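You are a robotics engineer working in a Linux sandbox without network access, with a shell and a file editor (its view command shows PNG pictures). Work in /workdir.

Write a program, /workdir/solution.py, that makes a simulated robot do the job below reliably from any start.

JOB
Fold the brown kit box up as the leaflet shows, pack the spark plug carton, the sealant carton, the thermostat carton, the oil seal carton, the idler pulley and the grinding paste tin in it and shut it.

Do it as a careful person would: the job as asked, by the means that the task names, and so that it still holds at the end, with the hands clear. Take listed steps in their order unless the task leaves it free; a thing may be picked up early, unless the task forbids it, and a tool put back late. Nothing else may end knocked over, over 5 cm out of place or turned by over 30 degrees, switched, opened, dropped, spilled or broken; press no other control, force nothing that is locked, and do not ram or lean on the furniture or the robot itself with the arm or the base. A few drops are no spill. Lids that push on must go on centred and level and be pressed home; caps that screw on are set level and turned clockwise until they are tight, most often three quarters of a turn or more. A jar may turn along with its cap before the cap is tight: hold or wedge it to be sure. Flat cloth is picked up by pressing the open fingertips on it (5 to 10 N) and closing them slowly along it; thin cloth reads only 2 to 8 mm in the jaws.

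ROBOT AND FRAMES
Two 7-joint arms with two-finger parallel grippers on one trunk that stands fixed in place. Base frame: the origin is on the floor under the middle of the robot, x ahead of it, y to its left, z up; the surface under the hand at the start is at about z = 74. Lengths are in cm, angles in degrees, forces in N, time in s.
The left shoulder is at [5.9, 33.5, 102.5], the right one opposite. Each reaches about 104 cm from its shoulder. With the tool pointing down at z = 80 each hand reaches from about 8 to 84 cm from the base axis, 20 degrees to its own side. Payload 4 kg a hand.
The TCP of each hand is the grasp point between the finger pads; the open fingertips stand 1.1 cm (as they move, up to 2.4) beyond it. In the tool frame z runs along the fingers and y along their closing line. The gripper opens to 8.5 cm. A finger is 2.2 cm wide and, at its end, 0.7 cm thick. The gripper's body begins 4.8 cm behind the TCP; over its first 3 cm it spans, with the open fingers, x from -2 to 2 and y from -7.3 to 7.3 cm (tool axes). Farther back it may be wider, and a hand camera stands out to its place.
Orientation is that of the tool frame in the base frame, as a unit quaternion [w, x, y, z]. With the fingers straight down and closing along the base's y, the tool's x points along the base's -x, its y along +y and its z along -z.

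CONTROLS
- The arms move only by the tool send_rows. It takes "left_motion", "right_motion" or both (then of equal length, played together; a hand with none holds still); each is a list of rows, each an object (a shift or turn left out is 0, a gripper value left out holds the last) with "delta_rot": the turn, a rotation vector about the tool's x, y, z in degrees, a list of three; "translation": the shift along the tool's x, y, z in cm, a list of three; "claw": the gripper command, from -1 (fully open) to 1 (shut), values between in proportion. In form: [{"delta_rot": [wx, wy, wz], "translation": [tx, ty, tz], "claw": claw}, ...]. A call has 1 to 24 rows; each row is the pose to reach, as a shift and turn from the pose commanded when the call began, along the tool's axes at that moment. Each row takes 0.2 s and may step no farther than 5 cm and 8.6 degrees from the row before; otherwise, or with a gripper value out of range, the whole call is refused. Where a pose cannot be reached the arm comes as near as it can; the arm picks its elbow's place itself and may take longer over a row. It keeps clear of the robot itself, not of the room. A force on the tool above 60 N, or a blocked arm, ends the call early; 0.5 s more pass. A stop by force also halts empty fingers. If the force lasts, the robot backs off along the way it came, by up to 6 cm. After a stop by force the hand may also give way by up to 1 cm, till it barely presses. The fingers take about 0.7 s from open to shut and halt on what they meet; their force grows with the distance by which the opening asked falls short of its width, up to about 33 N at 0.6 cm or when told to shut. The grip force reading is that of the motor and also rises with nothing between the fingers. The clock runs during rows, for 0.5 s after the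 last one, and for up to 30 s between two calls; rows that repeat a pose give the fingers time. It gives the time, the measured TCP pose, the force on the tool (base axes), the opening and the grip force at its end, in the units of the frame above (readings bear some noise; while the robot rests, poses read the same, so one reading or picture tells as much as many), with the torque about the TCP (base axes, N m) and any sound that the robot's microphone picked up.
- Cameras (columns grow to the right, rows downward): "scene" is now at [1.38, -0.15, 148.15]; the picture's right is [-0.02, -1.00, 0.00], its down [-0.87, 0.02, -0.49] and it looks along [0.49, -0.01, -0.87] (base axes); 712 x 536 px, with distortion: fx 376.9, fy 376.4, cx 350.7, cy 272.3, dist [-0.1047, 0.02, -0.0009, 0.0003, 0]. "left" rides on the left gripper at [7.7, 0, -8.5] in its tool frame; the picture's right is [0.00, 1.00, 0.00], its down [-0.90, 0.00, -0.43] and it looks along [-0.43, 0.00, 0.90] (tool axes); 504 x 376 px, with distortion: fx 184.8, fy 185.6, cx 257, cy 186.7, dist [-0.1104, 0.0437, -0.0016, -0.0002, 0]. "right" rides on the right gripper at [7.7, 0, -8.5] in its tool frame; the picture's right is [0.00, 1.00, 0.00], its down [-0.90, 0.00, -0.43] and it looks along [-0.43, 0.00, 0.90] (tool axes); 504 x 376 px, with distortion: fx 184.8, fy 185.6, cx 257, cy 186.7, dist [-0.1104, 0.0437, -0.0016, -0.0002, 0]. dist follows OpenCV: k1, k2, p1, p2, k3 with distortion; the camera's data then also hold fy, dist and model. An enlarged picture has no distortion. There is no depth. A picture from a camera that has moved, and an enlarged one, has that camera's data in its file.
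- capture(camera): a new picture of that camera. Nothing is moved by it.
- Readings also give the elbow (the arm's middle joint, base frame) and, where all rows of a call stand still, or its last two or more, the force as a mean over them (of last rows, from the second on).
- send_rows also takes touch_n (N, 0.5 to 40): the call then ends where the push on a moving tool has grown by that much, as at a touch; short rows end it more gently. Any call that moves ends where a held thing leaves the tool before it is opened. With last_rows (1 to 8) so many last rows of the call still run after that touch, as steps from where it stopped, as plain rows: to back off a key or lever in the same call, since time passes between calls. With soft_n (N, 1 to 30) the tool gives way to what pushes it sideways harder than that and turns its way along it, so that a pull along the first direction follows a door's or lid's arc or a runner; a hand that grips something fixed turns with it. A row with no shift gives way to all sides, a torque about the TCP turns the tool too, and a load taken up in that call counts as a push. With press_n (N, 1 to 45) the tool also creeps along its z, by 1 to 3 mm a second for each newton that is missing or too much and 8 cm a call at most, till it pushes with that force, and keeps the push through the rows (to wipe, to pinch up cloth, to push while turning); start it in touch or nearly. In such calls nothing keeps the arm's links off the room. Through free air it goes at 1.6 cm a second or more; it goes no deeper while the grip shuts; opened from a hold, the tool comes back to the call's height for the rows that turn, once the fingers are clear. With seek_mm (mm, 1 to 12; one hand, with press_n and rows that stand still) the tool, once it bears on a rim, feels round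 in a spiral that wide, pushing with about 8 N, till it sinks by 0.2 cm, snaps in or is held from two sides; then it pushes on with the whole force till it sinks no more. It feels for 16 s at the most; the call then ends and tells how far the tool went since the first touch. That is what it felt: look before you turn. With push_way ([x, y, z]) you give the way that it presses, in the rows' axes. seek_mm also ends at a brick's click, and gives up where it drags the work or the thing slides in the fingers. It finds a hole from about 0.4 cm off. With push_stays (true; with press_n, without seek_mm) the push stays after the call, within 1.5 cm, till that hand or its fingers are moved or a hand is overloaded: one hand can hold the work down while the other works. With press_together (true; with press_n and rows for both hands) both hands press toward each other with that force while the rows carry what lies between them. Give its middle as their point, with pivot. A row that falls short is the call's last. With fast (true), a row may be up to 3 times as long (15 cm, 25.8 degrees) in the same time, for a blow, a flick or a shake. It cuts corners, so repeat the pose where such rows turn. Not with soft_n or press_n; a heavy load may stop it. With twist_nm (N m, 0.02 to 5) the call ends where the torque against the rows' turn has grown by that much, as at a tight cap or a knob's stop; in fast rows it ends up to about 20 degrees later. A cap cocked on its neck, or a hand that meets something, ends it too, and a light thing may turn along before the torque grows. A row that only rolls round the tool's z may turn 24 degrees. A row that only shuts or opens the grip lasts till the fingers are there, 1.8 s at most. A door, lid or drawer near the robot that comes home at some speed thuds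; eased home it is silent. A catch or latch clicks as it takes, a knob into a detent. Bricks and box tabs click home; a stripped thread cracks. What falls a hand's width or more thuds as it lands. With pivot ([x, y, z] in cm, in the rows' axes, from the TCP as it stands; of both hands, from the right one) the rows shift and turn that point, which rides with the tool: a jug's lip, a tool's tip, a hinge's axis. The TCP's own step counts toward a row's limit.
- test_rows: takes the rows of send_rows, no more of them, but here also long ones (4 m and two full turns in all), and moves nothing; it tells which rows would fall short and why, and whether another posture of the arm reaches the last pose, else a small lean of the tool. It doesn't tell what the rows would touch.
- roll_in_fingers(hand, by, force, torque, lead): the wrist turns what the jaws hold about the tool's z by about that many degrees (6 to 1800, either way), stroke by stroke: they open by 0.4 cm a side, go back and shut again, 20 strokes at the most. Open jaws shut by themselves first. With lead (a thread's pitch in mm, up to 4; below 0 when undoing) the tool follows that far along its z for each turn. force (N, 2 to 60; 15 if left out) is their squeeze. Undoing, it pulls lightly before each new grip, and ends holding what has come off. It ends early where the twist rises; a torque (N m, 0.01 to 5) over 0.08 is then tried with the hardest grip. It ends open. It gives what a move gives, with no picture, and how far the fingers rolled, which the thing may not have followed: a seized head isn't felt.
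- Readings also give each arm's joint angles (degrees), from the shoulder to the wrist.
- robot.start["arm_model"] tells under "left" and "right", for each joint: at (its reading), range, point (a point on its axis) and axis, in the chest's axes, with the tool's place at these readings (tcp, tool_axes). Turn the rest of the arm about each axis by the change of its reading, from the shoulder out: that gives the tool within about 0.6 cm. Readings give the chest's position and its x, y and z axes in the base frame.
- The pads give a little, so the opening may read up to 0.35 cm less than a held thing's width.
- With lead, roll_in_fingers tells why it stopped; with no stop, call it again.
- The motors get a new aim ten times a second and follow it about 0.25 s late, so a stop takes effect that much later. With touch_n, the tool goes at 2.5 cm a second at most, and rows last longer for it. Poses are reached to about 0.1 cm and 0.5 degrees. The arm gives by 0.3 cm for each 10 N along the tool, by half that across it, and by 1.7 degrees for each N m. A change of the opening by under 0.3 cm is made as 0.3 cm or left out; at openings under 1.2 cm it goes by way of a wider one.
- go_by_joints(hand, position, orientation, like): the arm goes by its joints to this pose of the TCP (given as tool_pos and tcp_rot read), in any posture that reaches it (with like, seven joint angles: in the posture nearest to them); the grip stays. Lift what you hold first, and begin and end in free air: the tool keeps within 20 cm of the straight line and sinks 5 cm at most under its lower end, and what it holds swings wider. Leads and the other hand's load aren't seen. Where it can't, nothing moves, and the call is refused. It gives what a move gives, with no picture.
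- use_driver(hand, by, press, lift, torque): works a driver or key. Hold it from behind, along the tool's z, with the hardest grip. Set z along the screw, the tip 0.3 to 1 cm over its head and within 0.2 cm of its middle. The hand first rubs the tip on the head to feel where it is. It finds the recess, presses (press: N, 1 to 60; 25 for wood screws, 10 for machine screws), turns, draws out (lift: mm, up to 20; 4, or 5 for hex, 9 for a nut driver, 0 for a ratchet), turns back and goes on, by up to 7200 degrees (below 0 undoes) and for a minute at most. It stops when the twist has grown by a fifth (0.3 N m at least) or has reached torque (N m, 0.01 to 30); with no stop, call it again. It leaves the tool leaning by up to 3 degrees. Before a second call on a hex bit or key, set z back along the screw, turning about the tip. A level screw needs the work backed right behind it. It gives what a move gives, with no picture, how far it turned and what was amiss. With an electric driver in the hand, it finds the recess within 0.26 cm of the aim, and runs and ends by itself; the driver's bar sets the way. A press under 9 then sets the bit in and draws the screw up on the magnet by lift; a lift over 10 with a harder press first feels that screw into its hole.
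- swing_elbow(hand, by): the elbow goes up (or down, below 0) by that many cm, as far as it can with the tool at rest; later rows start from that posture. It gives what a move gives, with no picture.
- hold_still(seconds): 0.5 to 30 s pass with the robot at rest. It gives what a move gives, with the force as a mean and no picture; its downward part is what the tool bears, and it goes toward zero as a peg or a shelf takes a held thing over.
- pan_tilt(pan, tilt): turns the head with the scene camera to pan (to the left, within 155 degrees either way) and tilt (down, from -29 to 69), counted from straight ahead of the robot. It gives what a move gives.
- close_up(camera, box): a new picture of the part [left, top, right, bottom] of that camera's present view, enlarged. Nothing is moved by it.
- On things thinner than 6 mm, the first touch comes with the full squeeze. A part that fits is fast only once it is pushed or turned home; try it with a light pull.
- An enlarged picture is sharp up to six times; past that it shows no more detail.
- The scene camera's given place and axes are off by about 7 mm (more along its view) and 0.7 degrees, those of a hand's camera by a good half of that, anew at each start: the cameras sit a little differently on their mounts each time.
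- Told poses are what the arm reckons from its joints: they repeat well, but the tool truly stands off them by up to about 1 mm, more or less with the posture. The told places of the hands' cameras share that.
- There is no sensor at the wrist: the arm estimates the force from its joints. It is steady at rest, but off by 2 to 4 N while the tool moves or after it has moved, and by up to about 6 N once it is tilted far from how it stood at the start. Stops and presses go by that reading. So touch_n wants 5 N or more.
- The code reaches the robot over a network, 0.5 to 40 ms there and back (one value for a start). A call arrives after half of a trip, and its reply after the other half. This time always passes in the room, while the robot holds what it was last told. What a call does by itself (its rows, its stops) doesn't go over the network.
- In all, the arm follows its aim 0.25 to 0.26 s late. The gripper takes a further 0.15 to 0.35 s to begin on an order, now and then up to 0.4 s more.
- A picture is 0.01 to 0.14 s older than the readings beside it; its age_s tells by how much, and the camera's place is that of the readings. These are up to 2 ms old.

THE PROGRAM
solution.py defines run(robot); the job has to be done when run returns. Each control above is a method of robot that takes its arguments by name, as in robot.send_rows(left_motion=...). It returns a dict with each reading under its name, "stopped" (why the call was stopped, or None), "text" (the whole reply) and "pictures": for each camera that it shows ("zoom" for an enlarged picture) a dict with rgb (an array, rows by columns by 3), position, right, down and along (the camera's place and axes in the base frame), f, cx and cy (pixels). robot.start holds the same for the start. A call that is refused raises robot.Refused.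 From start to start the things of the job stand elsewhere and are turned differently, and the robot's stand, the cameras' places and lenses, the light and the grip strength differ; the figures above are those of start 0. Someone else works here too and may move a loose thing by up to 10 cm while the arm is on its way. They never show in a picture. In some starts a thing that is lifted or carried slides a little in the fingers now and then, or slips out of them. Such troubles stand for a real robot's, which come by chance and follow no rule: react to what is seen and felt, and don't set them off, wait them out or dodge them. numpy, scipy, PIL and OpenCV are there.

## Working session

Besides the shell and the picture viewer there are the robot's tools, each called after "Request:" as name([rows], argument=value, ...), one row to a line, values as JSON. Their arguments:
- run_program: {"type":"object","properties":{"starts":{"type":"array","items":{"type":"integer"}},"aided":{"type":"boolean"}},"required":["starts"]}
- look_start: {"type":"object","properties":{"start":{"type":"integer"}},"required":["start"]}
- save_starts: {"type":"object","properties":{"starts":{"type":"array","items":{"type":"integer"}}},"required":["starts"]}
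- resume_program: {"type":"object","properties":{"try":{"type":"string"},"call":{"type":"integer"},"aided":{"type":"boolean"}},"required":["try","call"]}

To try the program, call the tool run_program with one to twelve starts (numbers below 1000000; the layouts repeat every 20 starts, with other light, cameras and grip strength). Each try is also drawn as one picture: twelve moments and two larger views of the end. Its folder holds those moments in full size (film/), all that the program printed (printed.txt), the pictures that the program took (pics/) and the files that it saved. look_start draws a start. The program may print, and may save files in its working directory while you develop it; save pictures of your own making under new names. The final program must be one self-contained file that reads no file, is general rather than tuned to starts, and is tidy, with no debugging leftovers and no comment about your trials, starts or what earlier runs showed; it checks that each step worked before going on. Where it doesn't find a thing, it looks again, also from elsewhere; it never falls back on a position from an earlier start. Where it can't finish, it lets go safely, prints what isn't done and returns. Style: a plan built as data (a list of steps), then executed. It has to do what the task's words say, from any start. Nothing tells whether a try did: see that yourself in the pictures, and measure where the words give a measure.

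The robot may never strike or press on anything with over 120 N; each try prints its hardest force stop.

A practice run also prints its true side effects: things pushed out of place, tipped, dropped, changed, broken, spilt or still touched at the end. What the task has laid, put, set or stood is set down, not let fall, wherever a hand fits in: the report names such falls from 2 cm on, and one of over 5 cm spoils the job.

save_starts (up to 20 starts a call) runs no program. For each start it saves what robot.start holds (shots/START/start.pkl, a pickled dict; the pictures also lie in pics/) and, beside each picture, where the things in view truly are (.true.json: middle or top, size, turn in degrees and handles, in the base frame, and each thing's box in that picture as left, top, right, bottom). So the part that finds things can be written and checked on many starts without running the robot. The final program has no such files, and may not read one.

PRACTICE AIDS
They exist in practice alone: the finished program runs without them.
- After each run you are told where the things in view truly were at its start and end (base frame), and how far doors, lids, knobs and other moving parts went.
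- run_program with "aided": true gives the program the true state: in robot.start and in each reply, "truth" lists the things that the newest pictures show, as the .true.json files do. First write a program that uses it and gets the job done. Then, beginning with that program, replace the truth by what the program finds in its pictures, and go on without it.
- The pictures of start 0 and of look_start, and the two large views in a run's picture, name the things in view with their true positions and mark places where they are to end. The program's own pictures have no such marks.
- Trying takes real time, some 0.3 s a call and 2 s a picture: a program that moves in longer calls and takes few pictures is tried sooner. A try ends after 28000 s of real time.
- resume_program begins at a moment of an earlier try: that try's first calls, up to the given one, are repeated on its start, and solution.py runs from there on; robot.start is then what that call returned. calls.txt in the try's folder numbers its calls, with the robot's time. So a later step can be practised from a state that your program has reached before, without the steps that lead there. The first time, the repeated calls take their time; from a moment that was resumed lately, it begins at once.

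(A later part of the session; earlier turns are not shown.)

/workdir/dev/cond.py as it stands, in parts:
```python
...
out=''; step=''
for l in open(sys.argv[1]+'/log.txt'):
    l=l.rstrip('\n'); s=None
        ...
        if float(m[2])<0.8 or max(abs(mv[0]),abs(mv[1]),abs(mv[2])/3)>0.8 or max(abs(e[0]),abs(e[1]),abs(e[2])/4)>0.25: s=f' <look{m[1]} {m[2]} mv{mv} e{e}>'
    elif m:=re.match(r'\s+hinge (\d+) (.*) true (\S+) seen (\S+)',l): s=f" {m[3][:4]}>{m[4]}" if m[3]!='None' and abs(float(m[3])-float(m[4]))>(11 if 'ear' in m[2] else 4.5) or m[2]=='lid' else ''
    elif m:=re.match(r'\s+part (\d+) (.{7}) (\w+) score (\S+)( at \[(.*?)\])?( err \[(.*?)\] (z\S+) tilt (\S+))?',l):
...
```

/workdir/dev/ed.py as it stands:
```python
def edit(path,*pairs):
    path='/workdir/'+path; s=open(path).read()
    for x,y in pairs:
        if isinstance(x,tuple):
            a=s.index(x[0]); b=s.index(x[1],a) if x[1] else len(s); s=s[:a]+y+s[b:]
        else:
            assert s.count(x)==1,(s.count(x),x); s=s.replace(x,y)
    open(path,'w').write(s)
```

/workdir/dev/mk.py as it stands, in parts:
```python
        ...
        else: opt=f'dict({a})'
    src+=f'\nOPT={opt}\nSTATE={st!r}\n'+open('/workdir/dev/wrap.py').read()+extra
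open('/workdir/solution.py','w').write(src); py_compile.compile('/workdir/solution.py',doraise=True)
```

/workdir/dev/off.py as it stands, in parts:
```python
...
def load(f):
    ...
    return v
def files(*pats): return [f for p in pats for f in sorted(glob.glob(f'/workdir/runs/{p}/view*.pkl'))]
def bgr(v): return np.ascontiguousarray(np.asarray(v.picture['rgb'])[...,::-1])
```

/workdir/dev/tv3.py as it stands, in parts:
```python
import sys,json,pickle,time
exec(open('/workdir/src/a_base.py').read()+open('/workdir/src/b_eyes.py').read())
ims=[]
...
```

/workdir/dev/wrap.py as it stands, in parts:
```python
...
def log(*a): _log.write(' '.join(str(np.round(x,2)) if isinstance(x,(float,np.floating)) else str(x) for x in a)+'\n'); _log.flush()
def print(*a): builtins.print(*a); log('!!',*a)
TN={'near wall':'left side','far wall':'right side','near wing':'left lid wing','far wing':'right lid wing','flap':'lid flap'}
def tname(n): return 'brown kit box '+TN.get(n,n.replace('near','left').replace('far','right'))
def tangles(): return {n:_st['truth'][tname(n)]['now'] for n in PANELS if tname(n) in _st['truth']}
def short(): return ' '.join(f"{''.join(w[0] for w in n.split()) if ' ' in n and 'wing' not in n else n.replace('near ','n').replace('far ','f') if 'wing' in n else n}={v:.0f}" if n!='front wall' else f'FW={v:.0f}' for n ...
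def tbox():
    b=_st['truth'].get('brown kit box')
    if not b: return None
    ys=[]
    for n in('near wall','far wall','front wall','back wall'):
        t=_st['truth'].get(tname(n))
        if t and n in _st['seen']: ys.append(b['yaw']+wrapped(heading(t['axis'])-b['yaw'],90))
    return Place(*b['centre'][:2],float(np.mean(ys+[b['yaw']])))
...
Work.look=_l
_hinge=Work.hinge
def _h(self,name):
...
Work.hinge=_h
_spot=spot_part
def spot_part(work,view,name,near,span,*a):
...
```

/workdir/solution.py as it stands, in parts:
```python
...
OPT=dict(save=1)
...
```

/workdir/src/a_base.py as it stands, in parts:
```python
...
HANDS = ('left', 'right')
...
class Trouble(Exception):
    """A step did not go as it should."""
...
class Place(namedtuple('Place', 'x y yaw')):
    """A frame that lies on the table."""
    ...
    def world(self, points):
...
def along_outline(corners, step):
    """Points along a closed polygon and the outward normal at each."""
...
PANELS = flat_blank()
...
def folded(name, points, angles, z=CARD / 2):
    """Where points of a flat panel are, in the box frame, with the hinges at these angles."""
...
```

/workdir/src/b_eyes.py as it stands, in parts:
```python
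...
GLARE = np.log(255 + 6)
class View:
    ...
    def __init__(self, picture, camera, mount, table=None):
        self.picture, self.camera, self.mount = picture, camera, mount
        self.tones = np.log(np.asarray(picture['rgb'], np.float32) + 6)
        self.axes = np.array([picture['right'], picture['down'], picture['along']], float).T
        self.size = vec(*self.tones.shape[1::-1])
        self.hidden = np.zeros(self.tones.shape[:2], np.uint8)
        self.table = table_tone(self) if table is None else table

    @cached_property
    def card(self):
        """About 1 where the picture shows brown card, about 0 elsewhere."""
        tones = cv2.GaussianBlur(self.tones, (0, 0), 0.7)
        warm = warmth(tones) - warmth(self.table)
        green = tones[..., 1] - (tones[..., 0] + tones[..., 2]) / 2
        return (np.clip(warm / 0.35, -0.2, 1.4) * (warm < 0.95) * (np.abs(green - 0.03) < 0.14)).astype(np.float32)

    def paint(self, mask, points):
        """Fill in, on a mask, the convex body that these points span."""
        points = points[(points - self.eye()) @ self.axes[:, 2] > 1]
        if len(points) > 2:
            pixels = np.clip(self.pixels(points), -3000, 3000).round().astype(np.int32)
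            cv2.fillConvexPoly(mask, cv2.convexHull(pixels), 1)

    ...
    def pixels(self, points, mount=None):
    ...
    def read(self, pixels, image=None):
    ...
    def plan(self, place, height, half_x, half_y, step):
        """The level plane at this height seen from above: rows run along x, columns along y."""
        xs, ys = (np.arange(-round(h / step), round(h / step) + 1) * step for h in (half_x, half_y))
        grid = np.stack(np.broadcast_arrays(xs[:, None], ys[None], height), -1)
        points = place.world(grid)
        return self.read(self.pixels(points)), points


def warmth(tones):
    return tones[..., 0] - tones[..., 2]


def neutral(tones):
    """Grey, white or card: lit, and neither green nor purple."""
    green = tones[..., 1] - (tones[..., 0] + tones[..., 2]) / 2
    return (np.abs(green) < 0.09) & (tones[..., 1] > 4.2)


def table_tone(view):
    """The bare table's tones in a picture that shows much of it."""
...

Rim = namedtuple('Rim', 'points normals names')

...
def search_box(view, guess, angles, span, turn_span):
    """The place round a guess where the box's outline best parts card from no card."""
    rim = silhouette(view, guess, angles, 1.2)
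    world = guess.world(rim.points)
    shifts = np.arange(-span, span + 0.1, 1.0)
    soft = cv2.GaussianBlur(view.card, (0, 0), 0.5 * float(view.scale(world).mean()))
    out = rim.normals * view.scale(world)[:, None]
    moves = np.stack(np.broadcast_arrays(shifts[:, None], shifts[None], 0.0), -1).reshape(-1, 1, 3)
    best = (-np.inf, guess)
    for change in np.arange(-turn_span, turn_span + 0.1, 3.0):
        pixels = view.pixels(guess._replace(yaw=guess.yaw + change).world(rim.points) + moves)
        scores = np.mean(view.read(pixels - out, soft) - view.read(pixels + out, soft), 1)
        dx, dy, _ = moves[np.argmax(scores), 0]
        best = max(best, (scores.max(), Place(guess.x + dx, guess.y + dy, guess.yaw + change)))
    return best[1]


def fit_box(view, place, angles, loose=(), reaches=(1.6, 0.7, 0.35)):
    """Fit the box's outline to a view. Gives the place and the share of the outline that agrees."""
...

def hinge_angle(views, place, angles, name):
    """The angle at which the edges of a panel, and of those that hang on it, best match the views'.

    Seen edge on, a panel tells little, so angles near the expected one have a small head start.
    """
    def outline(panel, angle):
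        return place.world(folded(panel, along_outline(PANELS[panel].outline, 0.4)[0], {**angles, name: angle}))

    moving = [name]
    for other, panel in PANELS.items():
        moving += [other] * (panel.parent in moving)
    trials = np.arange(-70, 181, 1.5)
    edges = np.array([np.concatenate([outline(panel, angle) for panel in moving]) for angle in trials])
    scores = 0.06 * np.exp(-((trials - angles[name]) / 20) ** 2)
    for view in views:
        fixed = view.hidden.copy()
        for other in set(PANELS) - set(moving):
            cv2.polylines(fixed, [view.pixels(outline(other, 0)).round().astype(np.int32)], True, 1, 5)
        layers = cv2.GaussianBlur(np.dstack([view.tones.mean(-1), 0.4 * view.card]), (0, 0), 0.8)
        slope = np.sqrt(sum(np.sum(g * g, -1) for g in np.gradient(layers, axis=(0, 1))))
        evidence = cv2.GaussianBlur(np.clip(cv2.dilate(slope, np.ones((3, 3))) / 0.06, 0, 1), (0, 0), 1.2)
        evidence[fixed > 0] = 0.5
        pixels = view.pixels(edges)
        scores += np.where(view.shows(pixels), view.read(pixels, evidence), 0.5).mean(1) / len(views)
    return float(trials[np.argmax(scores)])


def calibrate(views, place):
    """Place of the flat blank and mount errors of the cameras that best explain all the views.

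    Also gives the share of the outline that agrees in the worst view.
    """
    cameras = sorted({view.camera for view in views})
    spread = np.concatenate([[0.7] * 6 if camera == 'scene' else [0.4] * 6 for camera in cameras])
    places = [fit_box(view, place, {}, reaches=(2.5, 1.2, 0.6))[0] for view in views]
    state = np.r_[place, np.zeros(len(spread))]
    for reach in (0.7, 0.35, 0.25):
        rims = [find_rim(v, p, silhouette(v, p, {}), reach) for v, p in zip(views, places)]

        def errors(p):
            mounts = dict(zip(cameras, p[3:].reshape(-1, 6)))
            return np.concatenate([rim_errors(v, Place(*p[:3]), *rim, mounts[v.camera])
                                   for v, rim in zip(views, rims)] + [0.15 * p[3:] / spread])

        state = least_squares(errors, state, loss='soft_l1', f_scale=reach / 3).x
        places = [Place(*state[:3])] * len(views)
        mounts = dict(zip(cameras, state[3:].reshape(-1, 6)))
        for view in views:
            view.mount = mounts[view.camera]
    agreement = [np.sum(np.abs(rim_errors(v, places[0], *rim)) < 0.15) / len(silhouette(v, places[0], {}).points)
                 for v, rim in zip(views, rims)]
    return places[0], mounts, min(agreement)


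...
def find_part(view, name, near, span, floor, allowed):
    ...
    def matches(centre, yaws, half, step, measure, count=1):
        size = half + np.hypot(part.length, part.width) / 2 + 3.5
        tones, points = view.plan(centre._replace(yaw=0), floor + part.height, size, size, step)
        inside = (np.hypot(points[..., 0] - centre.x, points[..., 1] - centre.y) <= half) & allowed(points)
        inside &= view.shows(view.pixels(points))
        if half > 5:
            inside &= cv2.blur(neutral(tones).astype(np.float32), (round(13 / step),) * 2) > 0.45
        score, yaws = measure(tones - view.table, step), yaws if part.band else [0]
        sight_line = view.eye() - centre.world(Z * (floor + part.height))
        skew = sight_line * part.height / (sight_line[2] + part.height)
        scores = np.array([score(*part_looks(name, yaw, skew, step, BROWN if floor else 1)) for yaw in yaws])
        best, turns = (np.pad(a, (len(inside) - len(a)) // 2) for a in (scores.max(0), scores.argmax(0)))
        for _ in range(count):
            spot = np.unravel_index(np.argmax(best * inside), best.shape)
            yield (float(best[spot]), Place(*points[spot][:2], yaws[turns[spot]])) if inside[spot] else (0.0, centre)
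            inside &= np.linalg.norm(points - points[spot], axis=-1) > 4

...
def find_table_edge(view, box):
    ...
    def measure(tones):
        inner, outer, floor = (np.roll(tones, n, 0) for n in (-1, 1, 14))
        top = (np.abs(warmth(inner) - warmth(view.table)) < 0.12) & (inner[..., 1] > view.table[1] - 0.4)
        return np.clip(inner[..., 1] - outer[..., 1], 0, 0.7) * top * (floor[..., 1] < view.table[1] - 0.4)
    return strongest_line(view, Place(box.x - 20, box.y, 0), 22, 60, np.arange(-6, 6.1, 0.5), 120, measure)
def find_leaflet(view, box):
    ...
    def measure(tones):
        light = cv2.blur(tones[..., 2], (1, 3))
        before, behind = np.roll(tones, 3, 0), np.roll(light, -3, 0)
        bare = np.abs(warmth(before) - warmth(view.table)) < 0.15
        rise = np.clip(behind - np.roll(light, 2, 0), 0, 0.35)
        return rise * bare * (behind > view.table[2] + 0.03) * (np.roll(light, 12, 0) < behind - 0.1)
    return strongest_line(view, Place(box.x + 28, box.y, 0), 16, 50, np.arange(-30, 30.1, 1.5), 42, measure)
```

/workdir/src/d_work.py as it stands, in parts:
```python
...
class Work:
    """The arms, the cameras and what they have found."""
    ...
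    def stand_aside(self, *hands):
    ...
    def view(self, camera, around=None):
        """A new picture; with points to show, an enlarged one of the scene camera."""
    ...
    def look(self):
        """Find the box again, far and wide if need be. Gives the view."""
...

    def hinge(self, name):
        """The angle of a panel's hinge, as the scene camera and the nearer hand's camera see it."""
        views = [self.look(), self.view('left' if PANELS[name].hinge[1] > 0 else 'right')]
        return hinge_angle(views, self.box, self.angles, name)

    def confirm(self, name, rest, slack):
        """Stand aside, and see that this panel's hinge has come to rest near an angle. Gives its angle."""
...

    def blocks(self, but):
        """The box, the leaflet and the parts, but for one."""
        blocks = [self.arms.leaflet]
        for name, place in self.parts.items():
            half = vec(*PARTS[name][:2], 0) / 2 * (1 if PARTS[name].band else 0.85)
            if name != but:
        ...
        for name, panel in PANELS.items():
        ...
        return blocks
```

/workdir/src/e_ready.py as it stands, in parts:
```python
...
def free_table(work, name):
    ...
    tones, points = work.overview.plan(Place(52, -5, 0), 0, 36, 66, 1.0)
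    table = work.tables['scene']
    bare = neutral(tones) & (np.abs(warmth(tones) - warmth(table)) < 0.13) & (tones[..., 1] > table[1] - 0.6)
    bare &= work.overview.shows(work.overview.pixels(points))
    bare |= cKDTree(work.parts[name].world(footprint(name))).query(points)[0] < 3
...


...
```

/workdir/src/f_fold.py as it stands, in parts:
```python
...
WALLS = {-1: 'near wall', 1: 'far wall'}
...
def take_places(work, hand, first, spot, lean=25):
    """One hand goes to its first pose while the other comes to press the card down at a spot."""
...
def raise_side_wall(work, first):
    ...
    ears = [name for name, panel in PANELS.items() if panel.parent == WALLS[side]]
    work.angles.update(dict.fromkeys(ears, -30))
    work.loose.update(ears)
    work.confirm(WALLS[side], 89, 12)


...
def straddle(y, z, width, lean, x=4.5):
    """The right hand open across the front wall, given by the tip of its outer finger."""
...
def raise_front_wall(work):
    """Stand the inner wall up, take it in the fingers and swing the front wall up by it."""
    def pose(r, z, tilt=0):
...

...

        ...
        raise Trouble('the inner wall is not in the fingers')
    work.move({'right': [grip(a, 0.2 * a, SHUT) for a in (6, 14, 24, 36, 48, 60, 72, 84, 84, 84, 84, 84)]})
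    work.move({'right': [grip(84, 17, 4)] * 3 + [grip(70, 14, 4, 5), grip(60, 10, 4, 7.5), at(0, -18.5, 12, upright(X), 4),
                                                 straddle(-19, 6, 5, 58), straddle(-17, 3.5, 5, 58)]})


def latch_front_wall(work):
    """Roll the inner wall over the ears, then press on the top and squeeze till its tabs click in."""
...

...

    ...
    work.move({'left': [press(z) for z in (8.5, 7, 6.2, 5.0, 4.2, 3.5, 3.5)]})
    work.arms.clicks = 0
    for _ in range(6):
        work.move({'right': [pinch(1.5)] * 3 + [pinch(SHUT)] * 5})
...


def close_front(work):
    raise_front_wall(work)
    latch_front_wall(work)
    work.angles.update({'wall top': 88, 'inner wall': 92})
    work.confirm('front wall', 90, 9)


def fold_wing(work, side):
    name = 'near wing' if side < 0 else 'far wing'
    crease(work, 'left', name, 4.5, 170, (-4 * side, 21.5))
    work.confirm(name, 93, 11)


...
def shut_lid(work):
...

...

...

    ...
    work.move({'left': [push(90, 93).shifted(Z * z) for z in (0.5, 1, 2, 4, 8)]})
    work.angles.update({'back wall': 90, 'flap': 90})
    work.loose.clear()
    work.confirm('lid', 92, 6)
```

```bash
cd /workdir; cat > /tmp/t.py <<'EOF'
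exec(open('/workdir/dev/off.py').read())
import warnings; warnings.simplefilter('ignore')
for d in sorted(glob.glob('/workdir/runs/06[257]_*')):
    out={}
    for f in files(d.split('/')[-1]):
        v=load(f)
        if not v.zoom and (v.camera=='scene' or int(f[-7:-4])<7 or 'wall' in v.d['step']):
            try: out.setdefault(v.camera,[]).append(np.exp(table_tone(v))-6)
            except Exception: pass
    print(d[-3:],*[f"{c[0]} {np.array(o[0]).round().astype(int)}..{np.array(o[-1]).round().astype(int)} w{np.ptp([np.log(x[0]/x[2]) for x in o]):.2f}" for c,o in out.items()])
EOF
python3 /tmp/t.py; ls runs/067_start142/pics | head -5; ls runs/067_start142/film | head -3
```

```text
121 s [146 137 125]..[145 136 125] w0.00 l [135 125 117]..[153 143 134] w0.01 r [135 130 115]..[136 127 116] w0.02
122 s [166 158 152]..[166 157 152] w0.00 l [177 166 148]..[177 167 150] w0.01 r [183 173 160]..[179 170 156] w0.01
123 s [165 158 146]..[167 161 150] w0.01 l [151 138 125]..[172 158 143] w0.01 r [158 148 135]..[169 159 145] w0.01
124 s [185 175 164]..[185 175 164] w0.00 l [158 148 138]..[155 147 136] w0.00 r [179 163 149]..[174 160 145] w0.04
126 s [162 165 158]..[165 168 161] w0.00 l [144 134 121]..[176 165 151] w0.02 r [162 155 144]..[154 148 137] w0.03
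127 s [158 149 140]..[154 145 135] w0.00 l [143 132 122]..[168 157 145] w0.02 r [156 144 133]..[160 147 137] w0.01
128 s [155 147 136]..[157 148 137] w0.00 l [156 151 141]..[180 175 165] w0.02 r [177 173 163]..[166 161 152] w0.01
129 s [140 130 114]..[145 134 119] w0.00 l [136 119 103]..[177 157 136] w0.02 r [149 131 116]..[170 150 132] w0.01
130 s [142 129 115]..[141 128 115] w0.00 l [129 107  90]..[138 115  97] w0.01 r [145 130 112]..[147 131 113] w0.01
131 s [128 119 109]..[128 120 110] w0.00 l [129 121 110]..[157 149 136] w0.02 r [123 117 108]..[128 122 113] w0.00
132 s [144 148 144]..[144 148 145] w0.00 l [145 142 133]..[164 159 150] w0.01 r [150 147 140]..[156 153 146] w0.01
133 s [167 154 140]..[166 153 140] w0.00 l [145 133 119]..[156 143 129] w0.01 r [157 145 129]..[144 132 117] w0.01
134 s [183 174 165]..[184 175 166] w0.00 l [137 136 133]..[191 193 189] w0.01 r [159 155 150]..[155 151 146] w0.02
135 s [178 172 162]..[177 170 161] w0.00 l [163 150 138]..[178 166 154] w0.02 r [167 154 140]..[168 156 142] w0.01
136 s [160 148 140]..[156 144 136] w0.01 l [152 136 124]..[196 178 163] w0.02 r [135 127 119]..[138 129 120] w0.01
137 s [146 131 121]..[145 130 120] w0.00 l [119 109 100]..[134 123 114] w0.01 r [145 136 129]..[127 119 113] w0.00
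138 s [156 138 121]..[153 135 118] w0.01 l [133 113 100]..[154 133 116] w0.01 r [140 124 108]..[150 134 117] w0.01
139 s [139 129 114]..[139 129 113] w0.00 l [140 133 119]..[162 155 143] w0.03 r [179 171 153]..[142 133 118] w0.03
140 s [150 138 126]..[150 138 126] w0.00 l [144 130 118]..[149 136 124] w0.01 r [148 141 132]..[137 130 122] w0.01
141 s [149 146 138]..[149 146 138] w0.00 l [136 126 114]..[148 139 127] w0.02 r [153 145 134]..[165 157 145] w0.03
142 s [220 149 113]..[220 149 113] w0.00 l [173 153 134]..[167 147 128] w0.01 r [208 180 158]..[191 166 145] w0.01
143 s [166 138 119]..[167 139 120] w0.00 l [157 145 131]..[156 146 133] w0.02 r [189 177 162]..[169 158 145] w0.01
144 s [163 155 143]..[164 155 144] w0.00 l [137 127 117]..[135 125 115] w0.00 r [138 126 115]..[141 129 117] w0.03
145 s [130 120 103]..[130 120 102] w0.00 l [110 103  92]..[122 115 102] w0.00 r [151 132 114]..[143 126 108] w0.01
146 s [142 135 132]..[141 135 131] w0.00 l [152 147 144]..[156 152 151] w0.02 r [146 136 126]..[155 145 135] w0.04
147 s [149 143 127]..[150 143 128] w0.00 l [113 104  92]..[136 126 112] w0.01 r [153 139 121]..[157 143 125] w0.01
148 s [156 150 141]..[156 150 141] w0.00 l [136 128 119]..[143 136 128] w0.02 r [155 146 131]..[153 142 130] w0.01
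149 s [174 163 152]..[175 163 152] w0.00 l [134 122 109]..[161 148 135] w0.04 r [137 131 124]..[140 135 128] w0.01
150 s [135 124 115]..[134 123 114] w0.00 l [142 124 115]..[153 134 123] w0.01 r [136 121 109]..[134 119 108] w0.01
151 s [141 128 113]..[139 126 112] w0.00 l [130 113  97]..[161 142 123] w0.02 r [147 139 124]..[152 144 128] w0.01
000_left.json
000_left.png
000_right.json
000_right.png
000_scene.json
00_0s.png
01_39s.png
02_67s.png
```

View /workdir/runs/067_start142/film.png

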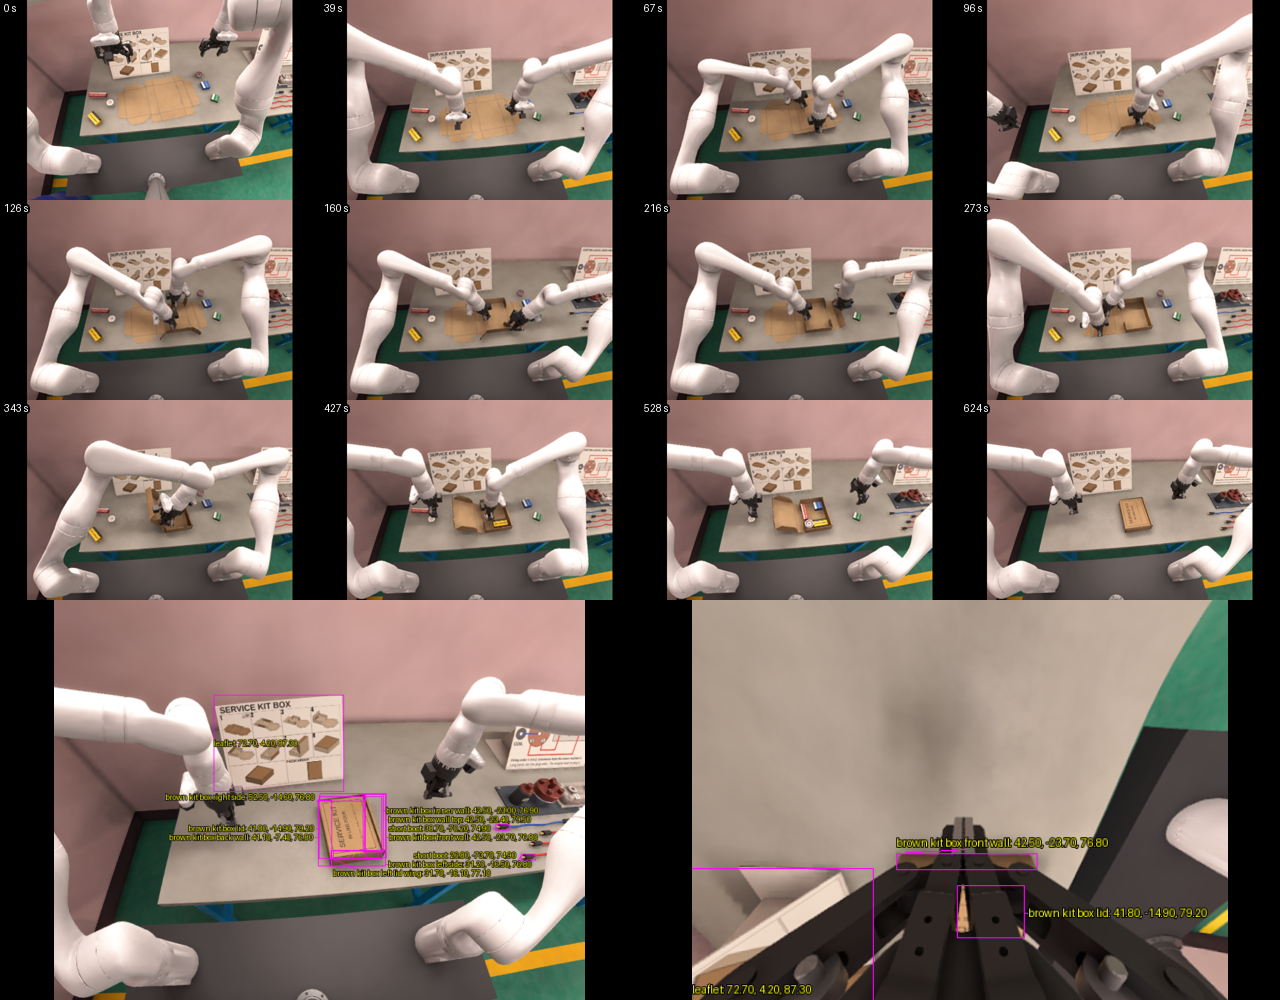

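```bash
cd /workdir; python3 - <<'EOF'
import numpy as np,cv2,glob
np.set_printoptions(precision=2,suppress=True,linewidth=200)
r=np.load('/tmp/light.npy')
for i in range(3):
    t=r[:,1+9*i:4+9*i]; w=np.log(t[:,0]/t[:,2]); print(np.percentile(w,[0,3,50,97,100]))
for s in (141,142,143):
    fs=sorted(glob.glob(f'runs/067_start{s}/pics/*scene.png'))[:3]
    for f in fs: print(f,cv2.imread(f).reshape(-1,3).mean(0)[::-1])
ims=[cv2.resize(cv2.imread(f),(480,360)) for s in (142,143) for f in sorted(glob.glob(f'runs/067_start{s}/pics/*scene.png'))[:2]]
cv2.imwrite('/tmp/a.png',np.hstack(ims))
EOF
cat runs/067_start142/pics/000_scene.json | head -c 600
```

```text
[-0.01  0.03  0.15  0.26  0.29]
[-0.07  0.04  0.15  0.28  0.32]
[0.01 0.03 0.15 0.26 0.33]
runs/067_start141/pics/000_scene.png [120.7  118.86 112.5 ]
runs/067_start141/pics/009_scene.png [134.22 125.14 120.09]
runs/067_start141/pics/019_scene.png [134.26 125.19 120.13]
runs/067_start142/pics/000_scene.png [175.3  122.21  92.75]
runs/067_start142/pics/009_scene.png [195.31 131.41 101.15]
runs/067_start142/pics/019_scene.png [195.39 131.48 101.2 ]
runs/067_start143/pics/000_scene.png [134.34 111.82  98.33]
runs/067_start143/pics/009_scene.png [135.33 110.62  97.24]
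runs/067_start143/pics/019_scene.png [135.35 110.61  97.25]
{"position": [1.3, -0.8, 148.11], "right": [-0.1144, -0.9934, 0.0], "down": [-0.8686, 0.1, -0.4853], "along": [0.4821, -0.0555, -0.8743], "f": 344.4, "cx": 350.7, "cy": 272.3, "fy": 343.9, "dist": [-0.1047, 0.02, -0.0009, 0.0003, 0], "model": "radial", "age_s": 0.03}
```

View /tmp/a.png

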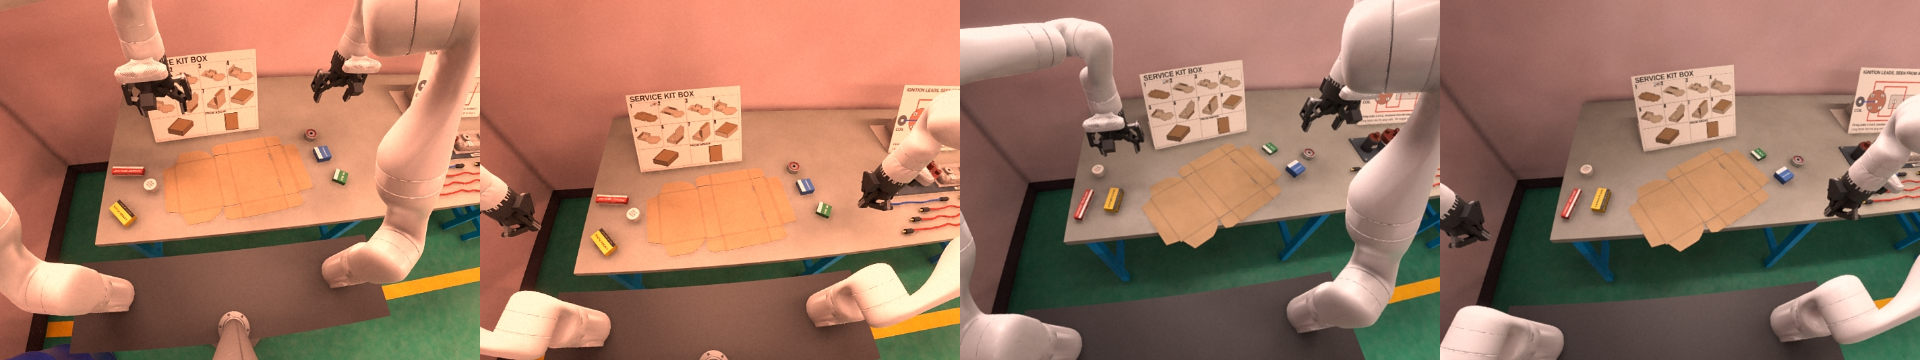

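```bash
cd /workdir; cat > /tmp/e.py <<'EOF'
exec(open('/workdir/dev/ed.py').read())
edit('src/b_eyes.py',
(('''        tones = cv2.GaussianBlur(self.tones, (0, 0), 0.7)''','''    def paint('''),'''        tones = cv2.GaussianBlur(self.tones, (0, 0), 0.7)
        clipped = tones[..., 0] > GLARE - 0.04
        tones -= self.table
        warm = np.where(clipped, np.maximum(warmth(tones), 1.75 * (tones[..., 1] - tones[..., 2])), warmth(tones))
        brown = (warm < 0.95) & (np.abs(greenness(tones) - 0.02) < 0.14)
        return (np.clip(warm / 0.35, -0.2, 1.4) * brown).astype(np.float32)

'''),
('''        """The level plane at this height seen from above: rows run along x, columns along y."""''',
 '''        """A level plane seen from above, in tones against the table's: rows run along x, columns along y."""'''),
('''        return self.read(self.pixels(points)), points''','''        return self.read(self.pixels(points)) - self.table, points'''),
('''        self.table = table_tone(self) if table is None else table
''','''        self.table = 0
        self.table = table_tone(self) if table is None else table
'''),
(('def neutral(','Rim = namedtuple'),'''def greenness(tones):
    return tones[..., 1] - (tones[..., 0] + tones[..., 2]) / 2


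def neutral(tones):
    """Grey, white or card: lit, and neither green nor purple."""
    return (np.abs(greenness(tones)) < 0.09) & (tones[..., 1] > -0.8)


def table_tone(view):
    """The bare table's tones in a picture that shows much of it."""
    tones = view.read(view.pixels(Place(55, -5, 0).world(level_grid(0, 28, 45, 0.5))))
    tones = tones[(tones[..., 1] > np.percentile(tones[..., 1], 70) - 0.7) & (np.abs(greenness(tones)) < 0.2)]
    cool = np.abs(warmth(tones) - np.percentile(warmth(tones), 25)) < 0.07
    return np.median(tones[cool], 0)


'''),
('''        self.table = 0
''',''),
('''        xs, ys = (np.arange(-round(h / step), round(h / step) + 1) * step for h in (half_x, half_y))
        grid = np.stack(np.broadcast_arrays(xs[:, None], ys[None], height), -1)
        points = place.world(grid)
''','''        points = place.world(level_grid(height, half_x, half_y, step))
'''),
('''def warmth(tones):''','''def level_grid(height, half_x, half_y, step):
    xs, ys = (np.arange(-round(h / step), round(h / step) + 1) * step for h in (half_x, half_y))
    return np.stack(np.broadcast_arrays(xs[:, None], ys[None], height), -1)


def warmth(tones):'''),
('''    shifts = np.arange(-span, span + 0.1, 1.0)
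''',''),
('''np.stack(np.broadcast_arrays(shifts[:, None], shifts[None], 0.0), -1).reshape(-1, 1, 3)''','''level_grid(0, span, span, 1.0).reshape(-1, 1, 3)'''),
('measure(tones - view.table, step)','measure(tones, step)'),
('''        top = (np.abs(warmth(inner) - warmth(view.table)) < 0.12) & (inner[..., 1] > view.table[1] - 0.4)
        return np.clip(inner[..., 1] - outer[..., 1], 0, 0.7) * top * (floor[..., 1] < view.table[1] - 0.4)''',
'''        top = (np.abs(warmth(inner)) < 0.12) & (inner[..., 1] > -0.4)
        return np.clip(inner[..., 1] - outer[..., 1], 0, 0.7) * top * (floor[..., 1] < -0.4)'''),
('np.abs(warmth(before) - warmth(view.table)) < 0.15','np.abs(warmth(before)) < 0.15'),
('(behind > view.table[2] + 0.03)','(behind > 0.03)'),
(('def hinge_angle(','    moving = [name]'),'''def hinge_angle(views, place, before, after, name):
    """The angle at which the edges of a panel, and of those that hang on it, best match the views'.

    The other hinges are as after the fold once this one is half way there, else as before it. Seen
    edge on, a panel tells little, so angles near the expected one have a small head start.
    """
    def outline(panel, angle):
        angles = {**(after if angle > after[name] / 2 else before), name: angle}
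        return place.world(folded(panel, along_outline(PANELS[panel].outline, 0.4)[0], angles))

'''),
('((trials - angles[name]) / 20)','((trials - after[name]) / 20)'))
edit('src/e_ready.py',('''    table = work.tables['scene']
    bare = neutral(tones) & (np.abs(warmth(tones) - warmth(table)) < 0.13) & (tones[..., 1] > table[1] - 0.6)
''','''    bare = neutral(tones) & (np.abs(warmth(tones)) < 0.13) & (tones[..., 1] > -0.6)
'''))
edit('src/d_work.py',(('    def hinge(','    def blocks('),'''    def confirm(self, name, rest, slack, hanging=None):
        """Stand aside, and see that a panel's hinge has come to rest near an angle. Gives its angle.

        Hanging are the angles that the fold gives to panels which hang on this one.
        """
        self.stand_aside(*HANDS)
        before, after = self.angles, {**self.angles, **(hanging or {}), name: rest}
        unsure = {panel for panel in after if after[panel] != before.get(panel)}
        self.angles, self.loose = after, self.loose | unsure
        views = [self.look(), self.view('left' if PANELS[name].hinge[1] > 0 else 'right')]
        seen = hinge_angle(views, self.box, before, after, name)
        if abs(seen - rest) > slack:
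            self.angles = {**(after if seen > rest / 2 else before), name: seen}
            raise Trouble(f'the {name} stands at {seen:.0f} degrees')
        self.loose -= unsure | {name}
        return seen

'''))
edit('src/f_fold.py',('''    work.angles.update(dict.fromkeys(ears, -30))
    work.loose.update(ears)
    work.confirm(WALLS[side], 89, 12)
''','''    work.confirm(WALLS[side], 89, 12, dict.fromkeys(ears, -35))
    work.loose.update(ears)
'''),('''    work.angles.update({'wall top': 88, 'inner wall': 92})
    work.confirm('front wall', 90, 9)
''','''    work.confirm('front wall', 90, 9, {'wall top': 85, 'inner wall': 95})
'''),('''    work.angles.update({'back wall': 90, 'flap': 90})
    work.loose.clear()
    work.confirm('lid', 92, 6)''','''    work.angles['back wall'] = 89
    work.loose.clear()
    work.confirm('lid', 92, 6, {'flap': 87})'''))
edit('dev/wrap.py',(('_hinge=Work.hinge','_spot=spot_part'),'''_hinge=hinge_angle
def hinge_angle(views,place,before,after,name):
    m=_hinge(views,place,before,after,name); t=tangles().get(name)
    log('    hinge',_st['k']-1,name,'true',t,'seen',m,'|',short() if t is not None else '')
    return t if OPT.get('true_hinges') else m
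'''))
EOF
python3 /tmp/e.py; grep -n "table" src/b_eyes.py | head -30
cat > dev/t2.py <<'EOF'
exec(open('/workdir/dev/off.py').read())
import warnings; warnings.simplefilter('ignore')
# for each confirm: measured angle and margin; and the same test on the views of the confirm before it (a fold that did not take)
src=open('/workdir/src/b_eyes.py').read(); a=src.index('def hinge_angle'); b=src.index('def calibrate')
exec(src[a:b].replace('return float(trials[np.argmax(scores)])','return trials,scores'))
EXP={'near wall':(89,12),'far wall':(89,12),'near wing':(93,11),'far wing':(93,11),'flap':(64,25),'back wall':(38,20),'lid':(92,6),'front wall':(90,9)}
def hang(n): return {e:-35 for e,p in PANELS.items() if p.parent==n} if n in WALLS.values() else {'wall top':85,'inner wall':95} if n=='front wall' else {'flap':87} if n=='lid' else {}
import collections; POS=collections.defaultdict(list); NEG=collections.defaultdict(list)
for run in sorted(r for p in sys.argv[1:] for r in glob.glob('/workdir/runs/'+p)):
    prev=None; before={}
    cv=[load(f) for f in sorted(glob.glob(run+'/view*.pkl'))[:6]]
    for v in cv: v.mount=np.zeros(6)
    _,M,_=calibrate(cv,Place(*cv[1].d['box']))
    for l in open(run+'/log.txt'):
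        m=re.match(r'\s+hinge (\d+) (.*) true',l)
        if not m: continue
        vs=[load(f'{run}/view{int(m[1])+i:03}.pkl') for i in (0,1)]; n=m[2]; d=vs[0].d; rest,slack=EXP.get(n,(88,25))
        for v in vs: v.mount=M[v.camera]
        if n=='lid': before['back wall']=89
        after={**before,**hang(n),n:rest}
        p,_=fit_box(vs[0],Place(*d['box']),after,d['loose'])
        def margin(vs,p):
            t,s=hinge_angle(vs,p,before,after,n); ok=np.abs(t-rest)<=slack; return round(float(s[ok].max()-s[~ok].max()),2),float(t[np.argmax(s)])
        true=d['tangles'].get(n,rest)
        (POS if abs(true-rest)<slack else NEG)[n].append((*margin(vs,p),run[-3:]))
        if prev and n!='lid': NEG[n].append((*margin(*prev),run[-3:]))
        if abs(true-rest)<slack: prev=(vs,p); before={**after,n:true if n in('flap','back wall') else rest}
for n in POS: print(f'{n:15} done',sorted(POS[n])[:3],'  not done',sorted(NEG[n])[::-1][:4])
EOF
time python3 dev/t2.py '067_*'
```

```text
10:    def __init__(self, picture, camera, mount, table=None):
16:        self.table = table_tone(self) if table is None else table
23:        tones -= self.table
64:        """A level plane seen from above, in tones against the table's: rows run along x, columns along y."""
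66:        return self.read(self.pixels(points)) - self.table, points
87:def table_tone(view):
88:    """The bare table's tones in a picture that shows much of it."""
302:            look = contrasts(np.minimum(look, GLARE - view.table), step, by_hue) * zone[..., None]
341:def find_table_edge(view, box):
342:    """The table's near edge: a frame on it with x pointing onto the table."""
near wall       done [(0.06, 87.5, '144'), (0.08, 86.0, '148'), (0.08, 89.0, '142')]   not done [(-0.13, -2.5, '141'), (-0.18, 0.5, '146')]
far wall        done [(0.12, 86.0, '140'), (0.12, 86.0, '144'), (0.12, 86.0, '149')]   not done [(-0.05, 2.0, '151'), (-0.06, 2.0, '150'), (-0.06, 2.0, '148'), (-0.06, 2.0, '145')]
far front ear   done [(0.11, 95.0, '146'), (0.12, 95.0, '151'), (0.12, 98.0, '140')]   not done [(-0.17, -38.5, '150'), (-0.17, -38.5, '140'), (-0.18, -35.5, '146'), (-0.18, -37.0, '149')]
near front ear  done [(0.11, 87.5, '146'), (0.12, 93.5, '143'), (0.13, 93.5, '150')]   not done [(-0.17, -41.5, '140'), (-0.17, -43.0, '148'), (-0.18, -43.0, '150'), (-0.19, -41.5, '141')]
far back ear    done [(0.11, 80.0, '150'), (0.14, 81.5, '143'), (0.14, 83.0, '140')]   not done [(-0.11, -38.5, '150'), (-0.11, -38.5, '148'), (-0.11, -38.5, '140'), (-0.12, -35.5, '146')]
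near back ear   done [(0.08, 90.5, '150'), (0.09, 92.0, '148'), (0.11, 83.0, '140')]   not done [(-0.1, -41.5, '150'), (-0.1, -43.0, '149'), (-0.1, -43.0, '143'), (-0.1, -43.0, '140')]
front wall      done [(0.07, 89.0, '141'), (0.07, 89.0, '144'), (0.07, 89.0, '148')]   not done [(0.01, 98.0, '148'), (-0.0, 101.0, '150'), (0.0, 98.0, '151'), (0.0, 98.0, '142')]
near wing       done [(0.12, 89.0, '146'), (0.12, 89.0, '149'), (0.12, 90.5, '150')]   not done [(-0.11, 2.0, '150'), (-0.13, 2.0, '149'), (-0.13, 2.0, '140'), (-0.14, 2.0, '142')]
far wing        done [(0.14, 90.5, '150'), (0.14, 92.0, '151'), (0.16, 89.0, '149')]   not done [(-0.11, 2.0, '149'), (-0.11, 0.5, '151'), (-0.12, 2.0, '146'), (-0.14, 2.0, '148')]
flap            done [(0.04, 63.5, '149'), (0.04, 63.5, '150'), (0.05, 68.0, '140')]   not done [(-0.19, 2.0, '149'), (-0.2, 2.0, '150'), (-0.21, 2.0, '148'), (-0.21, 2.0, '140')]
back wall       done [(0.18, 32.0, '150'), (0.22, 32.0, '140'), (0.23, 33.5, '148')]   not done [(-0.25, 0.5, '150'), (-0.25, -1.0, '151'), (-0.25, -1.0, '146'), (-0.26, 0.5, '143')]
lid             done [(0.04, 95.0, '150'), (0.06, 90.5, '149'), (0.07, 90.5, '141')]   not done []
real	0m49.699s
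user	0m53.917s
sys	0m0.340s
```

```bash
cd /workdir; cat > /tmp/e.py <<'EOF'
exec(open('/workdir/dev/ed.py').read())
edit('src/f_fold.py',(('def close_front(','def fold_wing('),'''def close_front(work):
    if work.angles.get('front wall', 0) < 30:
        raise_front_wall(work)
    else:
        take_places(work, 'right', straddle(-17, 3.5, 5, 58), (0, 3.5))
    latch_front_wall(work)
    work.confirm('front wall', 90, 9, {'wall top': 85, 'inner wall': 95})
    if work.arms.clicks < 2:
        raise Trouble('the tabs have not clicked in')


'''),
('''    work.arms.clicks = 0
    for _ in range(6):''','''    for _ in range(6):'''),
('''for a in (6, 14, 24, 36, 48, 60, 72, 84, 84, 84, 84, 84)]})
''','''for a in (6, 14, 24, 36, 48, 60, 72, 84, 84, 84, 84, 84)]})
    work.angles.update({'front wall': 50, 'wall top': 45, 'inner wall': 45})
    work.loose.update(('front wall', 'wall top', 'inner wall'))
    work.arms.clicks = 0
'''))
EOF
python3 /tmp/e.py; python3 dev/mk.py "save=1,verbose=['side wall'],last=5" runs/067_start145/state05.pkl
```

```text
resume at call 19
```

Request:
resume_program(try="067_start145", call=19, aided=true)

```text
start 145: the program ran to its end; ended at 72 s after 11 calls; force stops 0; side effects: none; picture: runs/073_start145/film.png
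truly, at the start (base frame, cm): brown kit box middle [50.0, -20.9, 74.1], turned -12.0 degrees; spark plug carton middle [65.2, 23.8, 75.2], turned -71.0 degrees; brown kit box inside top [50.0, -20.7, 74.3], turned -12.0 degrees; sealant carton middle [54.7, 24.1, 75.1], turned -97.0 degrees; thermostat carton middle [56.2, -52.5, 75.4], turned 129.0 degrees; oil seal carton middle [43.7, -49.4, 74.9], turned 57.0 degrees; idler pulley middle [68.8, -46.6, 75.2], turned -12.0 degrees; grinding paste tin middle [45.4, 22.4, 75.2], turned 24.0 degrees; brown kit box inner wall middle [46.4, -37.3, 74.1], turned to -0.0 degrees (shut 90.0, open 0.0); brown kit box wall top middle [47.1, -34.4, 74.1], turned to -0.0 degrees (shut 90.0, open 0.0); brown kit box right front ear middle [60.7, -34.2, 74.1], turned to -0.0 degrees (shut 90.0, open 0.0); brown kit box front wall middle [47.7, -31.5, 74.1], turned to -0.0 degrees (shut 90.0, open 0.0); brown kit box left lid wing middle [42.6, 2.7, 74.1], turned to 0.0 degrees (shut 90.0, open 0.0); brown kit box lid flap middle [56.6, 9.4, 74.1], turned to 0.0 degrees (shut 90.0, open 0.0); brown kit box lid middle [54.5, -0.3, 74.1], turned to 0.0 degrees (shut 90.0, open 0.0); brown kit box right side middle [63.0, -23.7, 74.1], turned to 0.0 degrees (shut 90.0, open 0.0)
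truly, at the end (base frame, cm): brown kit box middle [49.5, -21.1, 74.2], turned -13.0 degrees; spark plug carton middle [65.2, 23.8, 75.2], turned -71.0 degrees; brown kit box inside top [49.6, -20.9, 74.3], turned -13.0 degrees; sealant carton middle [54.7, 24.1, 75.1], turned -97.0 degrees; thermostat carton middle [56.2, -52.5, 75.4], turned 129.0 degrees; oil seal carton middle [43.7, -49.4, 74.9], turned 57.0 degrees; idler pulley middle [68.8, -46.6, 75.2], turned -12.0 degrees; grinding paste tin middle [45.4, 22.4, 75.2], turned 24.0 degrees; brown kit box lid flap middle [56.4, 9.1, 74.2], turned to 0.0 degrees (shut 90.0, open 0.0); brown kit box inner wall middle [45.8, -37.4, 74.2], turned to -0.0 degrees (shut 90.0, open 0.0); brown kit box wall top middle [46.4, -34.5, 74.2], turned to -0.0 degrees (shut 90.0, open 0.0); brown kit box front wall middle [47.1, -31.6, 74.2], turned to 0.1 degrees (shut 90.0, open 0.0); brown kit box lid middle [54.2, -0.5, 74.1], turned to 0.0 degrees (shut 90.0, open 0.0); brown kit box right front ear middle [59.5, -33.7, 76.7], turned to -38.6 degrees (shut 90.0, open 0.0); brown kit box left lid wing middle [42.3, 2.6, 74.2], turned to 0.0 degrees (shut 90.0, open 0.0); brown kit box right lid wing middle [66.2, -2.9, 74.1], turned to -0.0 degrees (shut 90.0, open 0.0)
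truly, parts that move: brown kit box inner wall turns from 90 (shut) to 0 (open) degrees: -0 at the start, -0 to -0 on the way, -0 at the end; brown kit box wall top turns from 90 (shut) to 0 (open) degrees: -0 at the start, -0 to -0 on the way, -0 at the end; brown kit box right front ear turns from 90 (shut) to 0 (open) degrees: -0 at the start, -76.1 to -0 on the way, -38.6 at the end; brown kit box front wall turns from 90 (shut) to 0 (open) degrees: -0 at the start, -0 to 0.3 on the way, 0.1 at the end; brown kit box left lid wing turns from 90 (shut) to 0 (open) degrees: 0 at the start, 0 to 0 on the way, 0 at the end; brown kit box lid flap turns from 90 (shut) to 0 (open) degrees: 0 at the start, 0 to 0 on the way, 0 at the end; brown kit box lid turns from 90 (shut) to 0 (open) degrees: 0 at the start, 0 to 0 on the way, 0 at the end; brown kit box right side turns from 90 (shut) to 0 (open) degrees: 0 at the start, 0 to 160.4 on the way, 88 at the end
```

```bash
cd /workdir; cut -c1-200 $(ls -d runs/* | tail -1)/log.txt
```

```text
#5 raise the first side wall call 19 t=46
    20 50s  |l tip[-6.3  0.9  8.9] F[-1. -1.  1.] w0.00 |r tip[17.6 -0.   9. ] F[ 2. -2. -0.] w0.00 
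    look 1 agree 0.86 moved [-0.11 -0.25 -0.01] err [-0.09 -0.12  0.34]
    22 53s  |l tip[-6.   1.   1.5] F[-2. -1.  1.] w0.00 |r tip[17.6  0.   1.4] F[-0. -1. -1.] w0.00 
    23 54s  |l tip[-5.9  0.9  0.7] F[-6.  5. 26.] w0.00 
    24 58s fw=51 |r tip[14.1 -0.3  4. ] F[ 9. -3.  4.] w0.00 
    25 61s fw=75 |r tip[13.   0.1  3.4] F[5. 1. 0.] w0.00 
    26 66s fw=160 ffe=-76 fbe=-76 |r tip[7.1 0.  1.3] F[ 2. -2. 20.] w0.00 
    27 69s fw=88 ffe=-39 fbe=-39 |r tip[12.9 -0.1  6.8] F[ 3. -1. -2.] w0.00 
    28 72s ffe=-39 |l tip[ 0.  34.  14.1] F[-1. -0. -0.] w0.00 |r tip[  0.  -23.1  13.9] F[ 2. -1.  0.] w0.00 
    look 2 agree 0.89 moved [-0.49 -0.18 -0.53] err [-0.08 -0.1   0.56]
    hinge 2 far wall true 88.0 seen 86.0 | ffe=-39
END 72.3 ffe=-39
```

```bash
cd /workdir; cat > dev/x_latch.py <<'EOF'

_mv=Work.move; _cnt={'n':0,'tries':0}
_latch=latch_front_wall
def latch_front_wall(work):
    _cnt['tries']+=1; _cnt['n']=0; _cnt['on']=True
    try: _latch(work)
    finally: _cnt['on']=False
def _m(self,*a,**k):
    if _cnt.get('on'):
        _cnt['n']+=1
        stops=OPT['stops']
        if _cnt['tries']<=len(stops) and _cnt['n']==stops[_cnt['tries']-1]: raise Trouble('injected stop')
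    return _mv(self,*a,**k)
Work.move=_m
EOF
python3 dev/mk.py "save=1,verbose=['front wall'],last=14,stops=(1,2,5)" runs/067_start148/state14.pkl dev/x_latch.py
```

```text
resume at call 87
```

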